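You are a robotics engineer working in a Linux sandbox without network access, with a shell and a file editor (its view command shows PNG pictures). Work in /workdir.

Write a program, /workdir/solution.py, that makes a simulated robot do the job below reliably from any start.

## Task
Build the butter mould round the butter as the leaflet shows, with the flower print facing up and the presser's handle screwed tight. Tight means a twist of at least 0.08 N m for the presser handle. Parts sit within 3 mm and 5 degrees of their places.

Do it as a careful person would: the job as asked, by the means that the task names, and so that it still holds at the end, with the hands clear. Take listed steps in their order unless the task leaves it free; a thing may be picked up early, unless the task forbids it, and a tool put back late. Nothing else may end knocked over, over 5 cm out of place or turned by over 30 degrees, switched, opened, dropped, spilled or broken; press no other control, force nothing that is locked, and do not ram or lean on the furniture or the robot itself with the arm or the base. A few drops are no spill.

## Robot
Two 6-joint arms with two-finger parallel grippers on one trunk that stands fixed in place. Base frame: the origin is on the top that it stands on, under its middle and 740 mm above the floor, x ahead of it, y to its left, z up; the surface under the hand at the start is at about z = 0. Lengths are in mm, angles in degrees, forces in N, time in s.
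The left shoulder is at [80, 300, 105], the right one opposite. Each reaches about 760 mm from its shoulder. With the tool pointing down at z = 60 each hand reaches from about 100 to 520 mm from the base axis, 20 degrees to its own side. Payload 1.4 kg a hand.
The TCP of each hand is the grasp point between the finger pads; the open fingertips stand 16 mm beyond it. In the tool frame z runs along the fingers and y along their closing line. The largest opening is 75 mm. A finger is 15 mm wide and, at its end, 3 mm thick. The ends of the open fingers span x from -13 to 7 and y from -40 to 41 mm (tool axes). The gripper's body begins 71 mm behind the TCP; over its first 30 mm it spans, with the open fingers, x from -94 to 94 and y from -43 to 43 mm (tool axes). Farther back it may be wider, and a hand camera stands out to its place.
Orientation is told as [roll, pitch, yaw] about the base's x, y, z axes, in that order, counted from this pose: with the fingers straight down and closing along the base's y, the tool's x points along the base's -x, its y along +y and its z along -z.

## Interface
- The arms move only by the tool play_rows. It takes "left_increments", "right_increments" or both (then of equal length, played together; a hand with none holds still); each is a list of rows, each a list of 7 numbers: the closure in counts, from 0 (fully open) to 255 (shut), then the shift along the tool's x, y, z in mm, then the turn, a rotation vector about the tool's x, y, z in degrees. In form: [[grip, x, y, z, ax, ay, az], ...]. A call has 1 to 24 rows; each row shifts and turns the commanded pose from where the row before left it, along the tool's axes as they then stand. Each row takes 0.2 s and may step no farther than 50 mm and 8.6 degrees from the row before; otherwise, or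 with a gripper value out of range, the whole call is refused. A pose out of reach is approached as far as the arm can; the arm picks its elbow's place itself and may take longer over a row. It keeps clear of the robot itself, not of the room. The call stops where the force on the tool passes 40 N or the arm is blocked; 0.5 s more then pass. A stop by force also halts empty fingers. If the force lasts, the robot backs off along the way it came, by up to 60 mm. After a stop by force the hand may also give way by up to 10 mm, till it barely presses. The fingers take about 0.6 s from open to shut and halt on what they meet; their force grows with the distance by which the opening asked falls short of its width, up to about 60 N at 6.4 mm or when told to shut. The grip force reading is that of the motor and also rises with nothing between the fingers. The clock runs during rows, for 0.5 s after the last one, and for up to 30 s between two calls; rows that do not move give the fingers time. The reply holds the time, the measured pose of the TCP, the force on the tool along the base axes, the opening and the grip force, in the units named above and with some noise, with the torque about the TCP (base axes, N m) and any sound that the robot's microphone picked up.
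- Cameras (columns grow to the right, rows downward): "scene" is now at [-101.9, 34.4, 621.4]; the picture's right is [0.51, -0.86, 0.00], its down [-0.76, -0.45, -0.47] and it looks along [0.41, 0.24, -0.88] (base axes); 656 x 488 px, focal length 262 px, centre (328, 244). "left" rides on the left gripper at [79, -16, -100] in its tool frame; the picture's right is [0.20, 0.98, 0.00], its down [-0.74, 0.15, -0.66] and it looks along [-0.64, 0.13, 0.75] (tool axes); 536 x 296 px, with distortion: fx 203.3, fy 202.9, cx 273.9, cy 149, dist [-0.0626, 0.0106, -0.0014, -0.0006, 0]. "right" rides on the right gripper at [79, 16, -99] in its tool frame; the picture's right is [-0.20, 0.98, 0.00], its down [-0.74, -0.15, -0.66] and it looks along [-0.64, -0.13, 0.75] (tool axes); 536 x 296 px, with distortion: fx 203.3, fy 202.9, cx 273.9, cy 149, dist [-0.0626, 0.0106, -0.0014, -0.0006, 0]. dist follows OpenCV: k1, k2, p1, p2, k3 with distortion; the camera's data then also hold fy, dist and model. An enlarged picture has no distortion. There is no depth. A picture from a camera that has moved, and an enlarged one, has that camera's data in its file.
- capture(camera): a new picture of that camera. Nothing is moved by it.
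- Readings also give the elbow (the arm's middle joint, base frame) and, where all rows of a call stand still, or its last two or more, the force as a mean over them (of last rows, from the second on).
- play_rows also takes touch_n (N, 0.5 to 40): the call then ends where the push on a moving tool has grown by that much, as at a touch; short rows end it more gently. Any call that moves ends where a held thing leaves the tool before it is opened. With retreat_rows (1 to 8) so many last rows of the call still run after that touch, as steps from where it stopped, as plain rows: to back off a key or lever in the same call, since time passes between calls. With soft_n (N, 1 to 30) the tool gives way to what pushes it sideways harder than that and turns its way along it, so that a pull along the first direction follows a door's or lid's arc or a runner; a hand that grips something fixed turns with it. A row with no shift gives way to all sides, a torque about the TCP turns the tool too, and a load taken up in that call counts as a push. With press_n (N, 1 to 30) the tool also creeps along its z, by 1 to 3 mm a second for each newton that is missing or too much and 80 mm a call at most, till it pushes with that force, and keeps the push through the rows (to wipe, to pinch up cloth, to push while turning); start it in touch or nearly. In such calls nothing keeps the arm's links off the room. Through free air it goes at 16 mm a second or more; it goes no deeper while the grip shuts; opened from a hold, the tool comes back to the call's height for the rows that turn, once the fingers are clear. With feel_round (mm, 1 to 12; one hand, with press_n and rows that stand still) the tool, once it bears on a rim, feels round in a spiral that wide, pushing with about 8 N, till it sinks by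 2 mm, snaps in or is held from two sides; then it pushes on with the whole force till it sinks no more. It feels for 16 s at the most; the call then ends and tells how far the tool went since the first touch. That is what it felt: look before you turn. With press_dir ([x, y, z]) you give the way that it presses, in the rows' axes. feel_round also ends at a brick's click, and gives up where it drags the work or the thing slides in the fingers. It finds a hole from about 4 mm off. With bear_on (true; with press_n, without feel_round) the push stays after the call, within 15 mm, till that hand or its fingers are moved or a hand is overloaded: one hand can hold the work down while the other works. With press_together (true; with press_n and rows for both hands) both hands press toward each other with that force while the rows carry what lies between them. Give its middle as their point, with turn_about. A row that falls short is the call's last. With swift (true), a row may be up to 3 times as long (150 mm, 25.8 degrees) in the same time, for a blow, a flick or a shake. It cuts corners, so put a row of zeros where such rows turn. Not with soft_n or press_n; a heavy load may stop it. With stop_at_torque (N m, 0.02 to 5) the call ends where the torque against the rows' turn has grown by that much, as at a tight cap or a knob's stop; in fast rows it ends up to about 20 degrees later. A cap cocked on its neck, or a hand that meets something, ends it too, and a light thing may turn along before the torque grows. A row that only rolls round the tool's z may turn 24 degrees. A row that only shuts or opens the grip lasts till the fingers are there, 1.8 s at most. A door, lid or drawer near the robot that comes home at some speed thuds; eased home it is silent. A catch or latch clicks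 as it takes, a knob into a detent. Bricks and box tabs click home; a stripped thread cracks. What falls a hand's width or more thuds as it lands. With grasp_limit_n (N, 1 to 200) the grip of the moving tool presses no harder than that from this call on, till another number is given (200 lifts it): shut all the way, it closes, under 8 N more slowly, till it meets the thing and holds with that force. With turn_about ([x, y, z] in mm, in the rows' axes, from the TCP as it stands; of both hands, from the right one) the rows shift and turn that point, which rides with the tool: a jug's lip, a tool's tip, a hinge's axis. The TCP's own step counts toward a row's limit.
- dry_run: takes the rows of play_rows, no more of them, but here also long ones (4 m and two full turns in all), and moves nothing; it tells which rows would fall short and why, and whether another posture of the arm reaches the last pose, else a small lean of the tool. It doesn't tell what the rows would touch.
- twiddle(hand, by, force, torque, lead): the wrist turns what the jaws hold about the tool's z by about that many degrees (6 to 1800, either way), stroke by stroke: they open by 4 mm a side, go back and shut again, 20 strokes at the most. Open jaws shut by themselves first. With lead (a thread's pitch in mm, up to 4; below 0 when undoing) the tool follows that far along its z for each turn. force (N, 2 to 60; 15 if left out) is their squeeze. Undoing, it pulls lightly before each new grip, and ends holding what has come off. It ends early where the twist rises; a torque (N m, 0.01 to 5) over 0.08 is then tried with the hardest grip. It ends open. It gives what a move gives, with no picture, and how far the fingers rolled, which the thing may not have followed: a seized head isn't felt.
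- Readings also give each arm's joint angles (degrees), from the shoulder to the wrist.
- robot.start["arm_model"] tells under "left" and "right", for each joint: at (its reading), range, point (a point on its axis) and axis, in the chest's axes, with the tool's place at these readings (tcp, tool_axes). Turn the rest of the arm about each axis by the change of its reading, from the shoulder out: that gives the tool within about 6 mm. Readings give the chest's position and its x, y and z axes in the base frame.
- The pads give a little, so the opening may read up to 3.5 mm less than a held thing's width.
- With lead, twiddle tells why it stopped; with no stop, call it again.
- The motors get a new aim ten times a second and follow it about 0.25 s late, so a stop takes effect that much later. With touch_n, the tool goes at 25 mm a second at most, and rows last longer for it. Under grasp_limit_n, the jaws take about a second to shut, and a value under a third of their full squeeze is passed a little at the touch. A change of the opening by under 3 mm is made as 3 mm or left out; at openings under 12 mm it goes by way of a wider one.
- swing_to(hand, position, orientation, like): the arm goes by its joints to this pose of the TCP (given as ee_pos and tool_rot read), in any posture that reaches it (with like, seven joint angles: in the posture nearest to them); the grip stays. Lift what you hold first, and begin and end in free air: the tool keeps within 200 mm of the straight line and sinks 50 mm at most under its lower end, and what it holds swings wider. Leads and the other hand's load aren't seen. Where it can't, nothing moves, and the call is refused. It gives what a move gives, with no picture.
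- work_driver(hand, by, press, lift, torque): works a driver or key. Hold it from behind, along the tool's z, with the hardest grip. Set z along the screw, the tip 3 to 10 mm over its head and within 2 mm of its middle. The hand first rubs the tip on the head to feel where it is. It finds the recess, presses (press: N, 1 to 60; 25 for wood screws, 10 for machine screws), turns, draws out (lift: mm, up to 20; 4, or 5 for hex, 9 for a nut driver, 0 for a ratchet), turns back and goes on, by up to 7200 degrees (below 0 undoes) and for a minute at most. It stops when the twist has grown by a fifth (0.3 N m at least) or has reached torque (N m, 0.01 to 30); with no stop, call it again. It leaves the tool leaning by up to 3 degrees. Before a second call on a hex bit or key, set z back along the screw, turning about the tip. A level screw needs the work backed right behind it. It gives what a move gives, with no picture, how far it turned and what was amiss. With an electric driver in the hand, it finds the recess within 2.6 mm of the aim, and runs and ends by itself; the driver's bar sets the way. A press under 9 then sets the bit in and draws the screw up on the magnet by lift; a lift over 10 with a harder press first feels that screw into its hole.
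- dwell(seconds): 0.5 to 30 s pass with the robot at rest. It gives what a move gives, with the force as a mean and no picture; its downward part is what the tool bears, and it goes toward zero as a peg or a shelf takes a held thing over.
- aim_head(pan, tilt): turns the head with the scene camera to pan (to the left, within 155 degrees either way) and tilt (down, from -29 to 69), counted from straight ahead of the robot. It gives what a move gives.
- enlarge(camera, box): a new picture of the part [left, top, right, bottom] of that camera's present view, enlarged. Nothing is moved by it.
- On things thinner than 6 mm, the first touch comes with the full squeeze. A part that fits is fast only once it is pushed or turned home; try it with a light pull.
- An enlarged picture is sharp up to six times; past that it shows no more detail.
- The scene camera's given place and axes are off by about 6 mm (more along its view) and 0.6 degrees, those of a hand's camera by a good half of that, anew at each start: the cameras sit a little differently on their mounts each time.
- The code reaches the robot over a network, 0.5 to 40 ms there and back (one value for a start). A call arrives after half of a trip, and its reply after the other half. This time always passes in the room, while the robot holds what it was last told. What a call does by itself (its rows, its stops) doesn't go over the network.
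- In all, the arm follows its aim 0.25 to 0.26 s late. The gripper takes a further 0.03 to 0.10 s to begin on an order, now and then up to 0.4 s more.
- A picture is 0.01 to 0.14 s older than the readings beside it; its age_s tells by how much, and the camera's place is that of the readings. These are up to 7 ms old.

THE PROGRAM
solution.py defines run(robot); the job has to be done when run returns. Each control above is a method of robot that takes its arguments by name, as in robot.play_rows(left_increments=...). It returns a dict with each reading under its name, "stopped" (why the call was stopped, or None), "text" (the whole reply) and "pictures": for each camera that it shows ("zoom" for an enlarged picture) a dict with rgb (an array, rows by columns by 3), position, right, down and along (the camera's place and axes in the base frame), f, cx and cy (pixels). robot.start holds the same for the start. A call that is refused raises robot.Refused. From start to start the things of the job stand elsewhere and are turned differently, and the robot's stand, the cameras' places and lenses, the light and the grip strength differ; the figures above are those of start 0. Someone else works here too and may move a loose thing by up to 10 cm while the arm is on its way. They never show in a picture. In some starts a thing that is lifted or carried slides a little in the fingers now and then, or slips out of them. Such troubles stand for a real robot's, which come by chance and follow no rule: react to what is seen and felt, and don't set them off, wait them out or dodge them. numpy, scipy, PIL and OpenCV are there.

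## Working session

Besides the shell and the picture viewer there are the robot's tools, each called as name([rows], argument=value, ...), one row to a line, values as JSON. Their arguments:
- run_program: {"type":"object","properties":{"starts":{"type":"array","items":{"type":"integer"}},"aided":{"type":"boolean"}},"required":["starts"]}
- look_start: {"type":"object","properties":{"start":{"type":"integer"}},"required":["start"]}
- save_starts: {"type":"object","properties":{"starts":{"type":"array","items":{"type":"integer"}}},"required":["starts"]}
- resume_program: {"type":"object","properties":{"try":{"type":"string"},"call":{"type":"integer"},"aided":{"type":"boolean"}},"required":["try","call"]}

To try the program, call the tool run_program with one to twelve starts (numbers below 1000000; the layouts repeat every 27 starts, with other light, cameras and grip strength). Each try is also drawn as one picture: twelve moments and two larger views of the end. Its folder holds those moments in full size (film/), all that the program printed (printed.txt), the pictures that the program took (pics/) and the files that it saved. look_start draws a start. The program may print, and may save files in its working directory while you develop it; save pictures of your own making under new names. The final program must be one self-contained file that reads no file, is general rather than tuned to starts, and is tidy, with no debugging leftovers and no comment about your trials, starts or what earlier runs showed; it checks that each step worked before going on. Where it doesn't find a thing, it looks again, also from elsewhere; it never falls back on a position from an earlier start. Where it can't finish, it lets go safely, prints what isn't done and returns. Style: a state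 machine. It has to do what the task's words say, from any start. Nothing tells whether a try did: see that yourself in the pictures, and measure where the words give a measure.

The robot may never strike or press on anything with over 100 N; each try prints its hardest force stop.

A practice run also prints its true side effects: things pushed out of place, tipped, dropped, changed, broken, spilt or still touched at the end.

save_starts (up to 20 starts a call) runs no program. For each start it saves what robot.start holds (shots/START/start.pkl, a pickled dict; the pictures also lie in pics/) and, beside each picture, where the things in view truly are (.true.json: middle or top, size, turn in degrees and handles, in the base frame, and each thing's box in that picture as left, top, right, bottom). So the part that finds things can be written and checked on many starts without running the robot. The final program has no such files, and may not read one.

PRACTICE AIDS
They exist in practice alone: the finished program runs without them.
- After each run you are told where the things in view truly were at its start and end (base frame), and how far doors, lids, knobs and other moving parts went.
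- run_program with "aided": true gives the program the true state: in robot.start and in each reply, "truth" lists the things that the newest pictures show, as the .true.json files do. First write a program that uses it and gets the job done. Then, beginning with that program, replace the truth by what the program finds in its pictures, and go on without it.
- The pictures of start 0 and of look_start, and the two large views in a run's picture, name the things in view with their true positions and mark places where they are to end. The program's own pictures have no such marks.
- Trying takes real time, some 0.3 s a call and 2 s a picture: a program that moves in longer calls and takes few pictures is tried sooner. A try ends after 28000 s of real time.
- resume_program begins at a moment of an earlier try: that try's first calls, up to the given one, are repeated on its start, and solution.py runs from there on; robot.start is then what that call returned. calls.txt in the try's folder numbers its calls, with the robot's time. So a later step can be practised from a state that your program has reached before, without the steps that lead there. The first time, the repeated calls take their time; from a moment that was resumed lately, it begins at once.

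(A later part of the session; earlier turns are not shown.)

View /workdir/tmp/a.png

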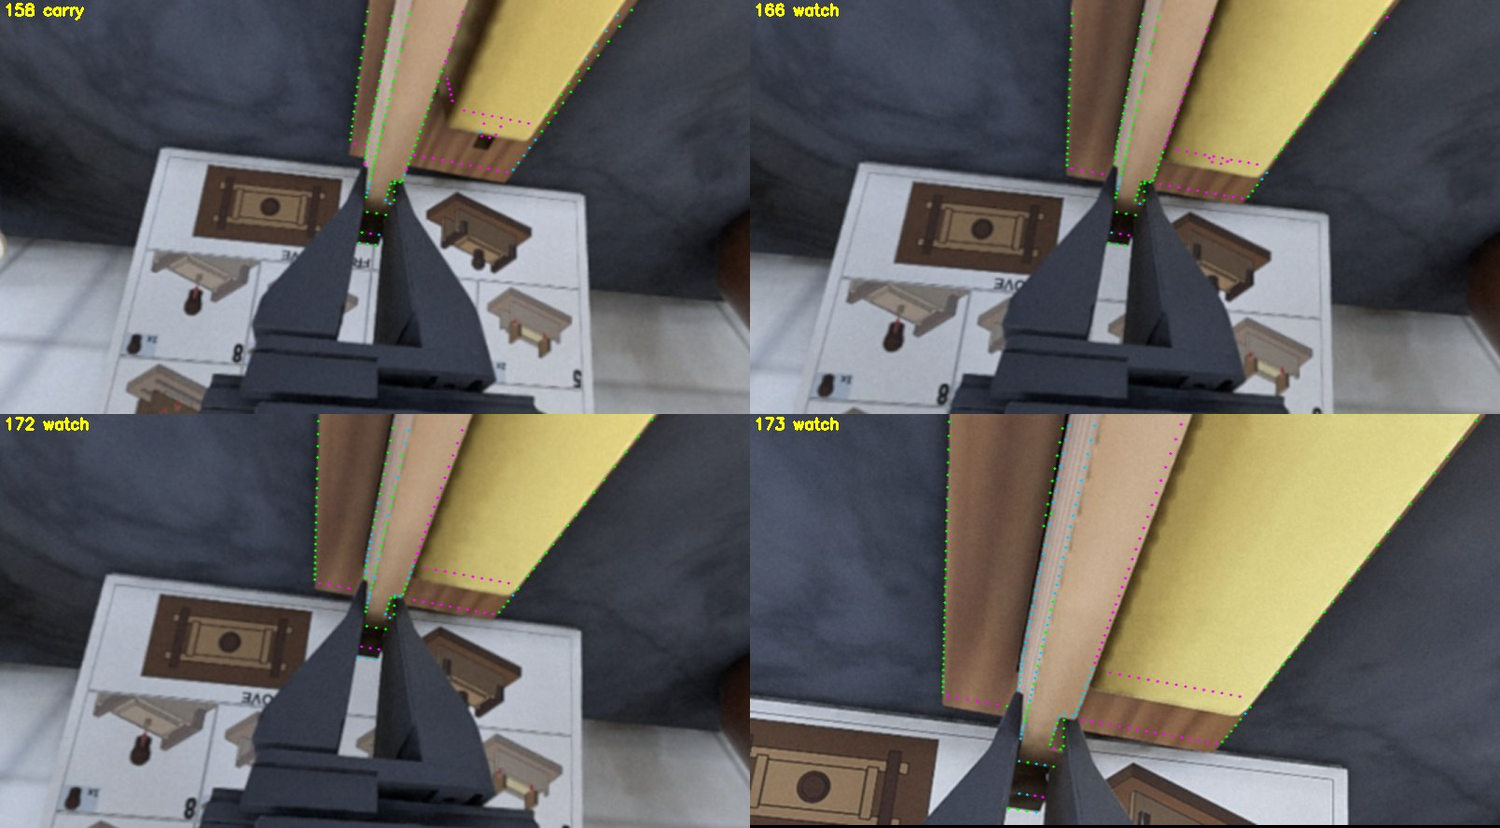

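View /workdir/tmp/b.png

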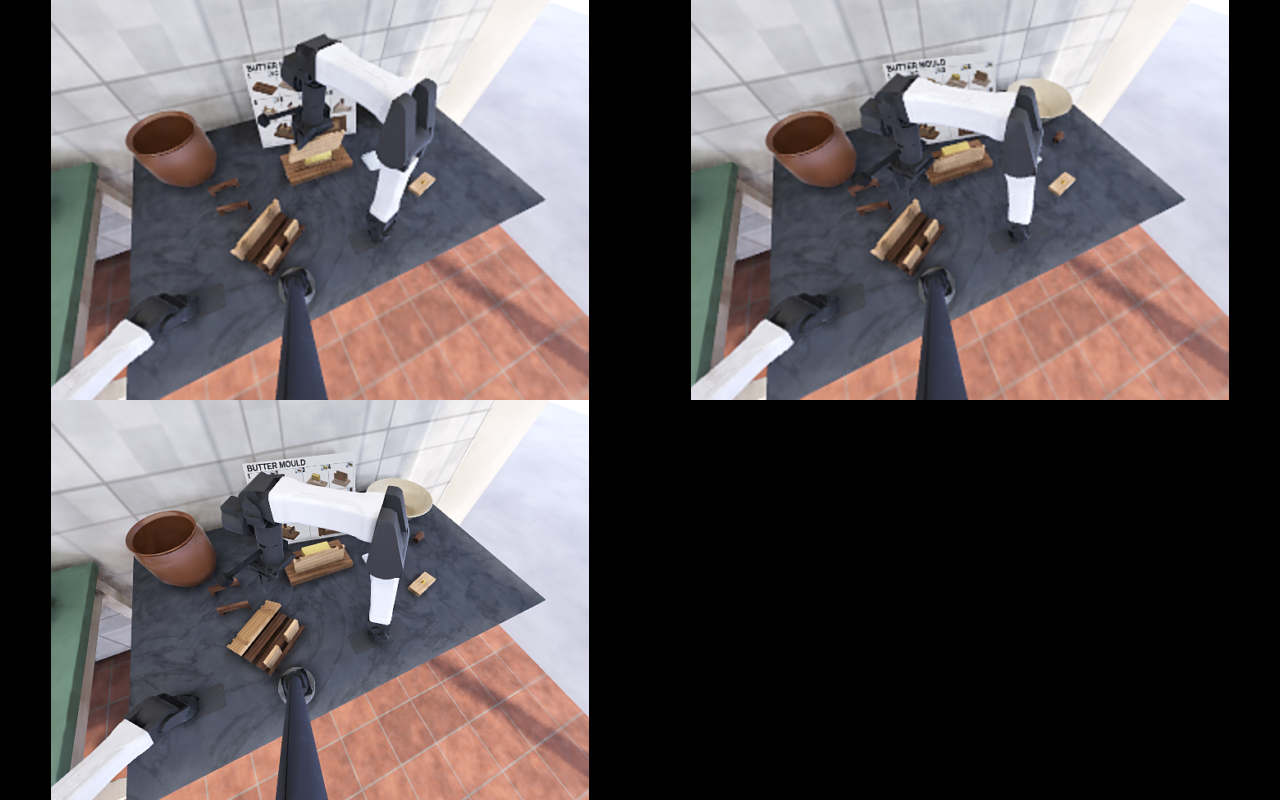

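```bash
cd /workdir; wc -l src/*.py; cat src/head.py src/kin.py src/shape.py
```

```text
   95 src/arm.py
   49 src/explore_lib.py
  158 src/eyes.py
  112 src/find.py
   65 src/harness.py
    3 src/head.py
  308 src/job.py
  115 src/kin.py
   78 src/parts.py
  277 src/plan.py
  181 src/shape.py
  189 src/vision.py
  127 src/world.py
   40 src/x1.py
   40 src/x2.py
   22 src/x3.py
 1859 total
from collections import namedtuple

import cv2
import numpy as np
from scipy.spatial.transform import Rotation

UP = np.array([0.0, 0.0, 1.0])


def pose(rot=None, pos=(0, 0, 0)):
    T = np.eye(4)
    if rot is not None:
        T[:3, :3] = rot
    T[:3, 3] = pos
    return T


def shift(x=0.0, y=0.0, z=0.0):
    return pose(None, (x, y, z))


def turn(axis, degrees):
    c, s = np.cos(np.radians(degrees)), np.sin(np.radians(degrees))
    i, j = {"x": (1, 2), "y": (2, 0), "z": (0, 1)}[axis]
    T = np.zeros(np.shape(degrees) + (4, 4)) + np.eye(4)
    T[..., i, i], T[..., i, j], T[..., j, i], T[..., j, j] = c, -s, s, c
    return T


def flat(x, y, yaw, z=0.0):
    return shift(x, y, z) @ turn("z", yaw)


def inv(T):
    return pose(T[:3, :3].T, -T[:3, :3].T @ T[:3, 3])


def apply(T, points):
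    points = np.asarray(points, float)
    if T.ndim == 2:
        return points @ T[:3, :3].T + T[:3, 3]
    return points @ np.swapaxes(T[..., :3, :3], -1, -2) + T[..., None, :3, 3]


def rotvec(T):
    return np.degrees(Rotation.from_matrix(T[:3, :3]).as_rotvec())


def twist(v):
    return pose(Rotation.from_rotvec(np.radians(v[3:6])).as_matrix(), v[:3])


def untwist(T):
    return np.r_[T[:3, 3], rotvec(T)]


def yaw_of(T):
    return np.degrees(np.arctan2(T[1, 0], T[0, 0]))


def wrap(angle, period=360.0):
    return (angle + period / 2) % period - period / 2


def blend(A, B, t):
    return A @ twist(untwist(inv(A) @ B) * t)


DOWN = turn("y", 180)
MOUNT = {"left": np.array([60.0, 300.0, 105.0]), "right": np.array([60.0, -300.0, 105.0])}
SHOULDER, UPPER, FORE, BEND, LINK = 20.0, 264.0, 252.24, 13.76, 74.0
CRANK = np.array([44.0, 0.0, 166.3])
LOW = np.array([-140.0, -88.0, 22.0, -88.0, -80.0, -118.0])
HIGH = np.array([140.0, 118.0, 165.0, 88.0, 80.0, 118.0])


def frames(side, q):
    """Frames of upper arm, forearm, wrist link and tool, for one or many sets of joint angles."""
    q = np.moveaxis(np.asarray(q, float), -1, 0)
    upper = pose(None, MOUNT[side]) @ turn("z", q[0]) @ shift(SHOULDER) @ turn("y", q[1])
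    fore = upper @ shift(z=UPPER) @ turn("y", q[2] - BEND)
    link = fore @ shift(z=FORE) @ turn("y", q[3] + BEND)
    tool = link @ shift(z=LINK) @ turn("x", -q[4]) @ turn("z", q[5]) @ shift(*CRANK)
    return upper, fore, link, tool


def forward(side, q):
    return frames(side, q)[-1]


def inverse(side, T):
    """Joint angles for one or many tool poses; beyond the arm's length the elbow comes out past its stop."""
    R = T[..., :3, :3]
    w = T[..., :3, 3] - R @ CRANK - MOUNT[side]
    heading = np.arctan2(w[..., 1], w[..., 0])
    R = turn("z", -np.degrees(heading))[..., :3, :3] @ R
    swing = np.arcsin(np.clip(R[..., 1, 2], -1, 1))
    pitch = np.arctan2(R[..., 0, 2], R[..., 2, 2]) % (2 * np.pi)
    r = np.hypot(w[..., 0], w[..., 1]) - SHOULDER - LINK * np.sin(pitch)
    z = w[..., 2] - LINK * np.cos(pitch)
    c = np.clip((r * r + z * z - UPPER ** 2 - FORE ** 2) / (2 * UPPER * FORE), -1, 1)
    elbow = np.arccos(c)
    lift = np.arctan2(r, z) - np.arctan2(FORE * np.sin(elbow), UPPER + FORE * c)
    normal = R[..., 0, :] * np.cos(pitch)[..., None] - R[..., 2, :] * np.sin(pitch)[..., None]
    roll = np.arctan2(-normal[..., 1], normal[..., 0])
    q = np.degrees(np.stack([heading, lift, elbow, pitch - lift - elbow, swing, roll], -1))
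    return q + [0, 0, BEND, -BEND, 0, 0]


def leeway(q):
    """Degrees to the nearest end of a joint's useful range, or to where the hand folds back on to the upper arm."""
    fold = 166 - 11 * np.cos(np.radians(q[..., 5])) - 0.35 * q[..., 3] - q[..., 2]
    return np.minimum(np.minimum(q - LOW, HIGH - q).min(-1), fold)


def tool_pose(reply, side):
    rot = Rotation.from_euler("xyz", reply[side + "_tool_rot"], degrees=True).as_matrix()
    return pose(rot @ DOWN[:3, :3], reply[side + "_ee_pos"])


# ---------------------------------------------------------------- shapes

COLOURS = {"table": (78, 80, 92), "hand": (62, 64, 76), "base": (182, 125, 88), "pale": (222, 180, 132),
           "dark": (120, 76, 58), "butter": (232, 220, 125), "brass": (150, 112, 30), "white": (220, 220, 228),
           "hollow": (72, 48, 34)}
COLOUR_AXES = np.array([[0.33, 0.45, 0.22], [0.6, 0.0, -0.6], [-0.45, 0.9, -0.45]], np.float32)


def tint_of(rgb):
    """Brightness, and two measures of hue that a shadow hardly changes."""
    tint = np.asarray(rgb, np.float32) @ COLOUR_AXES.T
    tint[..., 1:] *= 170 / (tint[..., :1] + 30)
    return tint


TINT = {name: tint_of(rgb) for name, rgb in COLOURS.items()}


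def box_planes(b):
    """Six planes (normal, offset) of the box x0, x1, y0, y1, z0, z1."""
    normals = np.repeat(np.eye(3), 2, axis=0) * np.tile([-1, 1], 3)[:, None]
    return np.c_[normals, np.asarray(b, float) * np.tile([-1, 1], 3)]


def prism_planes(bottom, top):
    """Six planes of a convex solid between two quadrilaterals."""
    bottom, top = np.array(bottom, float), np.array(top, float)
    corners = np.r_[bottom, top]
    faces = [bottom, top] + [corners[[i, (i + 1) % 4, (i + 1) % 4 + 4, i + 4]] for i in range(4)]
    planes = []
    for face in faces:
        n = np.cross(face[2] - face[0], face[3] - face[1])
        n *= np.sign(n @ (face.mean(0) - corners.mean(0))) / np.linalg.norm(n)
        planes.append([*n, (face @ n).mean()])
    return np.array(planes)


class Shape:
    """Convex solids that hide what lies behind them, and the edges that a camera may see."""

    def __init__(self):
        self.planes, self.tints = np.zeros((0, 6, 4)), np.zeros((0, 3))
        self.edges = np.zeros((0, 4, 3))
        self.creased, self.contrast = np.zeros(0, bool), np.zeros((0, 3))
        self.hollows = np.zeros((0, 6, 4))

    def solid(self, planes, colour):
        self.planes = np.r_[self.planes, [planes]]
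        self.tints = np.r_[self.tints, [TINT[colour]]]
        return self

    def lines(self, edges, creased=True, contrast=(0, 0, 0)):
        """Each edge is its two ends and the normals of the two faces that meet in it."""
        edges = np.array(edges, float).reshape(-1, 4, 3)
        self.edges = np.r_[self.edges, edges]
        self.creased = np.r_[self.creased, np.broadcast_to(creased, len(edges))]
        self.contrast = np.r_[self.contrast, np.broadcast_to(contrast, (len(edges), 3))]
        return self

    def block(self, colour, box, cuts=(), hollows=(), bevel=0.2):
        """A box less some other boxes; the hollows among those lie in shadow."""
        cuts = [*cuts, *hollows]
        grid = [np.unique(np.clip([b[2 * a + k] for b in [box, *cuts] for k in (0, 1)], box[2 * a], box[2 * a + 1]))
                for a in range(3)]
        mid = np.stack(np.meshgrid(*[(g[1:] + g[:-1]) / 2 for g in grid], indexing="ij"), -1)
        full = np.ones(mid.shape[:3], bool)
        for c in cuts:
            full &= ~((mid > c[0::2]) & (mid < c[1::2])).all(-1)
        left = full.copy()
        while left.any():
            lo = np.argwhere(left)[0]
            hi = lo + 1
            for a in range(3):
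                while hi[a] < full.shape[a] and full[tuple(map(slice, lo, hi + np.eye(3, dtype=int)[a]))].all():
                    hi[a] += 1
            left[tuple(map(slice, lo, hi))] = False
            self.solid(box_planes([grid[a][k] for a in range(3) for k in (lo[a], hi[a])]), colour)
        padded = np.pad(full, 1)
        for a in range(3):
            b, c = (a + 1) % 3, (a + 2) % 3
            cells = padded.transpose(a, b, c)
            for j, k in np.ndindex(len(grid[b]), len(grid[c])):
                round_edge = cells[:, j:j + 2, k:k + 2].reshape(-1, 4)
                kind = np.where(round_edge.sum(1) == 1, round_edge.argmax(1), -1)
                changes = np.flatnonzero(np.diff(kind))
                for i0, i1 in zip(changes, changes[1:]):
                    if kind[i1] >= 0:
                        edge = np.zeros((4, 3))
                        edge[2, b], edge[3, c] = 1 - 2 * (kind[i1] // 2), 1 - 2 * (kind[i1] % 2)
                        edge[:2, a], edge[:2, b], edge[:2, c] = grid[a][[i0, i1]], grid[b][j], grid[c][k]
                        edge[:2] -= bevel * (edge[2] + edge[3])
                        self.lines(edge)
        for h in hollows:
            self.hollows = np.r_[self.hollows, [box_planes(np.array(h) + np.tile([-0.1, 0.1], 3))]]
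        return self

    def rounded(self, colour, box, radius):
        """A box whose edges are rounded off, so that only its outline is sharp."""
        core = Shape().block(colour, np.array(box) + np.tile([radius, -radius], 3), bevel=0)
        for a, b, n1, n2 in core.edges:
            arc = [np.cos(t) * n1 + np.sin(t) * n2 for t in np.linspace(0, np.pi / 2, 9)]
            self.lines([[a + radius * arc[k], b + radius * arc[k], arc[k - 1], arc[k + 1]] for k in (1, 3, 5, 7)], False)
        return self.solid(box_planes(np.array(box) + np.tile([0.3, -0.3], 3) * radius), colour)

    def lathe(self, colour, profile, at=(0, 0), facets=24):
        """A body turned about z, from (radius, height) points that run upward."""
        profile = np.array(profile, float)
        step = np.diff(profile, axis=0)
        slope = np.c_[step[:, 1], -step[:, 0]] / np.linalg.norm(step, axis=1)[:, None]
        slope = np.r_[[[0, -1]], slope, [[0, 1]]]

        def spun(v, k, origin=(0, 0)):
            a = 2 * np.pi * k / facets
            return [origin[0] + v[0] * np.cos(a), origin[1] + v[0] * np.sin(a), v[1]]

        rings = [[spun(p, k, at), spun(p, k + 1, at), spun(slope[i], k + 0.5), spun(slope[i + 1], k + 0.5)]
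                 for i, p in enumerate(profile) for k in range(facets) if slope[i, 1] < slope[i + 1, 1]]
        ribs = [[spun(profile[i], k, at), spun(profile[i + 1], k, at), spun(slope[i + 1], k - 0.5),
                 spun(slope[i + 1], k + 0.5)] for i in range(len(step)) for k in range(facets)]
        self.lines(rings + ribs, False)
        for (r0, z0), (r1, z1) in zip(profile, profile[1:]):
            for phase in (0, 1, 2):
                ends = [[spun((1.03 * r, z), facets * (k + phase / 3) / 4, at) for k in range(4)]
                        for r, z in ((r0, z0), (r1, z1))]
                self.solid(prism_planes(*ends), colour)
        return self

    def prism(self, colour, bottom, top, outlined=True):
        """A convex solid between two quadrilaterals, of which only the flanks' outline is looked for."""
        planes = prism_planes(bottom, top)
        if outlined:
            self.lines([[bottom[i], top[i], planes[2 + i, :3], planes[2 + (i - 1) % 4, :3]] for i in range(4)], False)
        return self.solid(planes, colour)

    def marking(self, outline, z, inside, outside):
        """A patch of another colour on an upward face; its outline runs anticlockwise."""
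        points = np.c_[outline, np.full(len(outline), z)]
        return self.lines([[a, b, UP, UP] for a, b in zip(points, np.roll(points, -1, 0))],
                          True, TINT[inside] - TINT[outside])

    def moved(self, T):
        out = Shape()
        out.__dict__.update(self.__dict__)
        for name in ("planes", "hollows"):
            normals = getattr(self, name)[..., :3] @ T[:3, :3].T
            setattr(out, name, np.concatenate([normals, (getattr(self, name)[..., 3] + normals @ T[:3, 3])[..., None]], -1))
        out.edges = self.edges @ T[:3, :3].T
        out.edges[:, :2] += T[:3, 3]
        return out

    @staticmethod
    def joined(shapes):
        out = Shape()
        for name, empty in list(out.__dict__.items()):
            setattr(out, name, np.concatenate([empty] + [getattr(s, name) for s in shapes]))
        return out

    def cast(self, origin, rays):
        """For each ray: how many of its lengths to the first solid, and the colour to expect there."""
        if not len(self.planes):
            return np.full(len(rays), np.inf), np.tile(TINT["table"], (len(rays), 1))
        normals = self.planes[..., :3]
        rate = (rays @ normals.reshape(-1, 3).T).reshape(len(rays), -1, 6)
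        rate[rate == 0] = 1e-12
        t = (self.planes[..., 3] - normals @ origin) / rate
        enter = np.where(rate < 0, t, -np.inf).max(2)
        leave = np.where(rate > 0, t, np.inf).min(2)
        enter[(enter > leave) | (enter < 0)] = np.inf
        first, reach = enter.argmin(1), enter.min(1)
        tint = np.where(np.isfinite(reach)[:, None], self.tints[first], TINT["table"])
        spots = origin + rays * np.minimum(reach, 1e3)[:, None]
        for h in self.hollows:
            tint[(spots @ h[:, :3].T < h[:, 3]).all(1)] = TINT["hollow"]
        return reach, tint


def circle(x, y, radius, corners=16):
    a = np.arange(corners) * 2 * np.pi / corners
    return np.c_[x + radius * np.cos(a), y + radius * np.sin(a)]
```

```bash
cd /workdir; cat src/vision.py src/find.py
```

```text
# ---------------------------------------------------------------- fitting shapes to pictures

class View:
    """An undistorted picture and the pose of its camera."""

    def __init__(self, picture, T=None):
        rgb = np.ascontiguousarray(picture["rgb"])
        self.f, self.centre = picture["f"], np.array([picture["cx"], picture["cy"]]) - 0.5
        self.size = np.array(rgb.shape[1::-1])
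        if picture.get("dist") is not None:
            lens = np.array([[self.f, 0, self.centre[0]], [0, picture["fy"], self.centre[1]], [0, 0, 1]])
            ideal = lens.copy()
            ideal[1, 1] = self.f
            rgb = cv2.undistort(rgb, lens, np.array(picture["dist"], float), None, ideal)
        self.rgb = rgb
        self.T = camera_pose(picture) if T is None else T
        self.colour = tint_of(rgb)
        self.slopes = {}

    def project(self, points):
        p = apply(inv(self.T), points)
        return self.centre + self.f * p[..., :2] / np.maximum(p[..., 2:], 1.0)

    def rays(self, pixels):
        return np.c_[(pixels - self.centre) / self.f, np.ones(len(pixels))] @ self.T[:3, :3].T

    def covers(self, pixels, border=3):
        return ((pixels > border) & (pixels < self.size - 1 - border)).all(-1)

    def gradient(self, blur, pixels, normals):
        """The change of colour across the picture along the normals, scaled to a step's height."""
        if blur not in self.slopes:
            soft = cv2.GaussianBlur(self.colour, (0, 0), blur) * np.float32(2.5 * np.hypot(blur, 1.0) / 8)
            self.slopes[blur] = cv2.Sobel(soft, -1, 1, 0), cv2.Sobel(soft, -1, 0, 1)
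        gx, gy = (lookup(g, pixels) for g in self.slopes[blur])
        return gx * normals[:, None, :1].astype(np.float32) + gy * normals[:, None, 1:].astype(np.float32)


def camera_pose(picture):
    axes = np.c_[picture["right"], picture["down"], picture["along"]]
    return pose(Rotation.from_matrix(axes).as_matrix(), picture["position"])


def lookup(image, pixels):
    pixels = pixels.astype(np.float32)
    return cv2.remap(image, pixels[..., 0], pixels[..., 1], cv2.INTER_LINEAR, borderMode=cv2.BORDER_CONSTANT)


def adjoint(T):
    """Carries a small motion (mm, degrees) from the axes of T into the axes that T is given in."""
    R, p = T[:3, :3], T[:3, 3]
    return np.block([[R, np.radians(np.cross(p, R.T).T)], [np.zeros((3, 3)), R]])


def spread(sigmas, T=np.eye(4)):
    """The covariance of independent errors that act along and about the axes of T."""
    A = adjoint(T) * np.asarray(sigmas, float)
    return A @ A.T


class Samples:
    """Points on the edges of a shape that a view shows, with the step in colour to expect across each."""

    def __init__(self, shape, T, view, others, spacing):
        self.view = view
        placed = shape.moved(T)
        eye = view.T[:3, 3]
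        a, b, n1, n2 = placed.edges.transpose(1, 0, 2)
        front1, front2 = ((eye - a) * n1).sum(1) > 0, ((eye - a) * n2).sum(1) > 0
        shown = (front1 != front2) | (placed.creased & front1)
        length = np.linalg.norm(b - a, axis=1)
        depth = np.maximum(np.linalg.norm((a + b) / 2 - eye, axis=1), 40.0)
        count = np.where(shown, np.ceil(length * view.f / depth / spacing), 0).astype(int)
        edge = np.repeat(np.arange(len(a)), count)
        along = (np.arange(len(edge)) - np.repeat(np.cumsum(count) - count, count) + 0.5) / count[edge]
        way = (b - a)[edge] / length[edge, None]
        points = a[edge] + way * (along * length[edge])[:, None]
        pixels = view.project(points)
        tangent = (view.project(points + 0.1 * way) - pixels) * 10
        stretch = np.linalg.norm(tangent, axis=1) + 1e-9
        normals = np.c_[tangent[:, 1], -tangent[:, 0]] / stretch[:, None]
        weight = np.minimum(stretch * length[edge] / count[edge] / spacing, 1.5)
        keep = view.covers(pixels) & ((points - eye) @ view.T[:3, 2] > 20)
        edge, points, pixels, normals, weight = (v[keep] for v in (edge, points, pixels, normals, weight))
        keep = np.zeros(len(edge), bool)
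        step = np.zeros((len(edge), 3))
        if len(edge):
            scene = Shape.joined([placed, others])
            distance = (points - eye) @ view.T[:3, 2]
            clear = (n1 + n2)[edge] * 0.35
            keep = scene.cast(eye, points + clear - eye)[0] > 0.995
            (reach1, tint1), (reach2, tint2) = (scene.cast(eye, view.rays(pixels + s * normals)) for s in (2.0, -2.0))
            for s in (3.5, -3.5):
                keep &= others.cast(eye, view.rays(pixels + s * normals))[0] > distance - 3
            step = np.where(placed.contrast[edge].any(1)[:, None], placed.contrast[edge], tint1 - tint2)
            weight = weight * np.where(np.linalg.norm(step, axis=1) > 15, 1.0, 0.5)
        self.edge, self.pixels, self.normals, self.weight = (v[keep] for v in (edge, pixels, normals, weight))
        self.points = apply(inv(T), points[keep])
        height = np.linalg.norm(step[keep], axis=1)
        self.signed = height > 15
        self.step = (step[keep] / np.maximum(height, 1)[:, None]).astype(np.float32)

    def response(self, pixels, blur):
        """How much each place looks like the sample's edge, in steps of colour."""
        g = self.view.gradient(blur, pixels, self.normals)
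        size = np.sqrt((g * g).sum(2))
        agree = (g * self.step[:, None]).sum(2)
        return np.where(self.signed[:, None], np.clip(1.5 * agree, 0, size), size)

    def motion(self, T):
        """Pixels per mm and per degree that the samples move with the shape."""
        here = self.view.project(apply(T, self.points))
        return np.stack([(self.view.project(apply(T @ twist(d), self.points)) - here) * 100 for d in np.eye(6) / 100], -1)

    def offsets(self, T, reach):
        """The distance along each normal to the edge in the picture, and how far to trust it."""
        way = np.arange(-reach - 1, reach + 1.01, 0.5)
        here = self.view.project(apply(T, self.points))
        line = here[:, None] + self.normals[:, None] * way[None, :, None]
        side = (self.normals[:, ::-1] * [1.3, -1.3])[:, None]
        profile = sum(self.response(line + k * side, 0.8) for k in (-1, 0, 1)) / 3
        mid, before, after = profile[:, 1:-1], profile[:, :-2], profile[:, 2:]
        merit = (mid >= before) * (mid > after) * mid / (mid + 25) * np.exp(-0.5 * (way[1:-1] / (0.7 * reach)) ** 2)
        rows, best = np.arange(len(here)), merit.argmax(1)
        m, b, a = mid[rows, best], before[rows, best], after[rows, best]
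        offset = way[best + 1] + 0.25 * (a - b) / np.maximum(2 * m - a - b, 1e-6)
        trust = np.where(merit[rows, best] > 0, m * m / (m * m + 15.0 ** 2), 0)
        return np.where(trust > 0, offset, 0), trust


Fit = namedtuple("Fit", "T cov support amount")


def refine(shape, T, prior, cov, views, others, reaches):
    """Draw the shape's edges onto those in the pictures, held by what was known before."""
    known = np.linalg.inv(cov + 1e-8 * np.eye(6))
    info, support, amount = known, 0.0, 0.0
    for reach in reaches:
        sets = [s for s in (Samples(shape, T, v, others, 7.0) for v in views) if len(s.edge)]
        if not sets:
            return Fit(T, cov, 0.0, 0.0)
        J = np.concatenate([(s.motion(T) * s.normals[:, :, None]).sum(1) for s in sets])
        weight = np.concatenate([s.weight for s in sets])
        for _ in range(2):
            offset, trust = (np.concatenate(v) for v in zip(*(s.offsets(T, reach) for s in sets)))
            away, move = untwist(inv(prior) @ T), np.zeros(6)
            for scale in np.array([0.6, 0.4, 0.3, 0.25]) * reach:
                w = weight * trust / (1 + ((offset - J @ move) / scale) ** 2) ** 2 / (0.7 + 0.2 * reach) ** 2
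                info = known + J.T @ (w[:, None] * J)
                move = np.linalg.solve(info, J.T @ (w * offset) - known @ away)
            T = T @ twist(move)
        amount = weight.sum()
        support = (weight * trust * np.exp(-0.5 * ((offset - J @ move) / 1.2) ** 2)).sum() / amount
    return Fit(T, np.linalg.inv(info), support, amount)


def guesses(shape, T, cov, view, others, most):
    """The likeliest poses on a grid along the three ways in which the picture is least sure."""
    s = Samples(shape, T, view, others, 7.0)
    if len(s.edge) > 160:
        s = Samples(shape, T, view, others, 7.0 * len(s.edge) / 160)
    if len(s.edge) < 8:
        return [T]
    root = np.linalg.cholesky(cov + 1e-8 * np.eye(6))
    motion = s.motion(T) @ root
    _, size, ways = np.linalg.svd(motion.reshape(-1, 6) / np.sqrt(len(s.edge)), full_matrices=False)
    blur = float(np.clip(np.round((125 * size[:3].prod() / 6000) ** (1 / 3) / 1.5), 1.5, 6))
    axes = [np.linspace(-2.8, 2.8, 2 * min(int(2.8 * v / (1.5 * blur)) + 1, 20) + 1) for v in size[:3]]
    grid = np.stack(np.meshgrid(*axes, indexing="ij"), -1).reshape(-1, 3)
    grid = grid[np.linalg.norm(grid, axis=1) < 3.2]
    moves = grid @ ways[:3]
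    r = s.response(s.pixels[:, None] + (motion @ moves.T).transpose(0, 2, 1), blur)
    score = s.weight @ (r / (r + 30)) / s.weight.sum() - 0.004 * (grid ** 2).sum(1)
    found, top = [], score.max()
    while len(found) < most and score.max() > 0.8 * top - 0.01:
        best = score.argmax()
        found.append(T @ twist(root @ moves[best]))
        score[np.linalg.norm((grid - grid[best]) * size[:3], axis=1) < 4 * blur] = -1
    return found


def fit(shape, T, cov, views, others=Shape(), tries=3):
    """The pose of a shape that is near T, with covariance cov in its own axes."""
    starts = guesses(shape, T, cov, views[0], others, tries) if tries else [T]
    rough = [refine(shape, start, T, cov, views[:1], others, (9, 5, 3) if tries else (4,)) for start in starts]
    best = max(rough, key=lambda f: f.support * np.sqrt(f.amount))
    return refine(shape, best.T, T, cov, views, others, (4, 2.5))


# ---------------------------------------------------------------- spotting things by their colour

def grid(xs, ys, zs):
    return np.stack(np.meshgrid(xs, ys, zs, indexing="ij"), -1).reshape(-1, 3).astype(float)


def colour_maps(view):
    """How much each pixel looks like each material, judged against the colour of the table."""
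    logs = np.log(cv2.GaussianBlur(view.rgb.astype(np.float32), (0, 0), 0.7) + 8)
    pixels = view.project(grid(np.arange(50, 560, 10), np.arange(-600, 600, 10), [0]))
    seen = lookup(logs, pixels[view.covers(pixels)][None])[0] if view.covers(pixels).sum() > 50 else logs[::8, ::8].reshape(-1, 3)
    plain = seen.mean(1) + 2 * (seen[:, 0] - seen[:, 2])
    logs -= np.median(seen[plain <= np.percentile(plain, 70)], 0)
    bright, red = logs.mean(2), logs[..., 0] - logs[..., 2]
    green = logs[..., 1] - (logs[..., 0] + logs[..., 2]) / 2

    def over(value, limit, width):
        return np.clip(0.5 + (value - limit) / width, 0, 1)

    warm, light = over(red, 0.25, 0.2), over(bright, 0.5, 0.3)
    yellow = warm * over(green, 0.12, 0.06) * over(bright, 0.3, 0.3)
    return {"table": (1 - warm) * (1 - light), "wood": warm * (1 - yellow), "yellow": yellow,
            "pale": warm * over(bright, 0.4, 0.3) * (1 - yellow), "dark": warm * (1 - light),
            "white": (1 - warm) * light, "light": over(bright, 0.35, 0.3), "clay": warm * (1 - over(green, 0.0, 0.08))}


Outline = namedtuple("Outline", "colour inside foot top normals yaws step")


def boxy(colour, x, y, z, step, inside=None):
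    """Points within a box of these half widths and height, and points just clear of its lower and upper rim."""
    u, v = np.linspace(-0.85, 0.85, 6), np.linspace(-0.7, 0.7, 3)
    normals = np.array([(0, s, 0) for s in (-1, 1) for _ in u] + [(s, 0, 0) for s in (-1, 1) for _ in v], float)
    rim = np.r_[grid(u * x, [-y], [0]), grid(u * x, [y], [0]), grid([-x, x], v * y, [0])] + normals * (4 + step / 2)
    if inside is None:
        inside = grid(u * x, v * y, [0.1 * z, 0.9 * z])
    return Outline(colour, inside, rim, rim + z * UP, normals, np.arange(0, 180, min(np.degrees(step / x), 15)), step)


def potty(colour, foot, top, z):
    ring = np.c_[circle(0, 0, 1), np.zeros(16)]
    inside = np.r_[ring * 0.9 * foot, ring * 0.9 * top + z * UP, ring * 0.45 * (foot + top) + z / 2 * UP]
    return Outline(colour, inside, ring * (foot + 15), ring * (top + 15) + z * UP, ring, [0], 10)


def sheet():
    face = grid(np.linspace(-195, 195, 9), [0], [8, 20, 120, 240])
    face[:, 1] = 96 - 0.51 * face[:, 2]
    rim = np.r_[grid(np.linspace(-195, 195, 9), [110], [0]), grid([-228, 228], [94, 85], [8])]
    return Outline("white", face, rim, rim, 0 * rim, np.arange(45, 136, 3), 12)


def outline(kind, rest):
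    """What to look for where a thing rests this way."""
    if kind in OUTLINES and (rest[2, 2] > 0.9) != (kind == "handle"):
        return OUTLINES[kind]
    x, y, z = np.ptp(apply(rest, corners(kind)), axis=0)
    return boxy("dark" if kind in ("yoke", "handle") else "yellow" if kind == "butter" else "wood", x / 2, y / 2, z, 6)


OUTLINES = {
    "leaflet": sheet(), "crock": potty("clay", 80, 100, 193), "bowl": potty("light", 80, 150, 85),
    "base": boxy("wood", 130, 70, 25, 12), "rack": boxy("wood", 97, 58, 80, 12),
    "butter": boxy("yellow", 52, 23.5, 48, 7), "saucer": boxy("white", 75, 45, 10, 9),
    "plate": boxy("pale", 54, 25, 12, 7), "presser": boxy("pale", 54, 25, 15, 7),
    "yoke": boxy("dark", 51, 7, 42, 5, np.r_[grid(np.linspace(-45, 45, 8), [0], [27, 38]), grid([-45, 45], [0], [6, 16])]),
    "handle": boxy("dark", 24, 16, 32, 5, grid([-18, -6, 6, 18], [-9, 0, 9], [17])),
}


def spot(kind, o, view, hidden, most, around=None, reach=0.0):
    """The likeliest places of an outline on the table, with scores; pixels that known things cover count for little."""
    maps = view.maps
    own, free = maps[o.colour] * (1 - hidden), np.maximum(maps["table"], 0.8 * hidden)
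    if kind == "crock":
        free = 1 - own
    own = np.maximum(own, 0.35 * hidden)
    places = grid(np.arange(-40, 780, o.step), np.arange(-900, 900, o.step), [0])
    if around is not None:
        places = places[np.linalg.norm(places[:, :2] - around[:2], axis=1) < reach]
    pixels = view.project(places + o.inside[:, 2].mean() * UP)
    places = places[view.covers(pixels) & (cv2.blur(own, (7, 7))[tuple(np.clip(pixels, 0, view.size - 1).astype(int).T[::-1])] > 0.4)]
    if not len(places):
        return []

    def scores(places, yaw):
        R = turn("z", yaw)[:3, :3]
        facing = (view.T[:3, 3] - places) @ (o.normals @ R.T).T > (o.foot * o.normals).sum(1)
        rim = places[:, None] + np.where(facing[..., None], o.foot @ R.T, o.top @ R.T)
        within = lookup(own, view.project(places[:, None] + o.inside @ R.T)).mean(1)
        return within * within * lookup(free, view.project(rim)).mean(1)

    table = np.array([np.concatenate([scores(part, yaw) for part in np.array_split(places, len(places) // 8000 + 1)])
                      for yaw in o.yaws])
    found = []
    while len(found) < most and table.max() > 0.12:
        k, i = np.unravel_index(table.argmax(), table.shape)
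        found.append((float(table[k, i]), flat(*places[i, :2], o.yaws[k])))
        table[:, np.linalg.norm(places - places[i], axis=1) < 3 * o.step] = 0
    return found


def cover(view, corners, grow=1):
    """A mask of the pixels within the hulls of these sets of points."""
    mask = np.zeros(view.rgb.shape[:2], np.float32)
    for points in corners:
        if (apply(inv(view.T), points)[:, 2] > 5).all():
            hull = cv2.convexHull(np.clip(view.project(points), -3000, 3000).round().astype(np.int32))
            cv2.fillConvexPoly(mask, hull, 1.0)
    return cv2.dilate(mask, np.ones((2 * grow + 1,) * 2, np.uint8))
```

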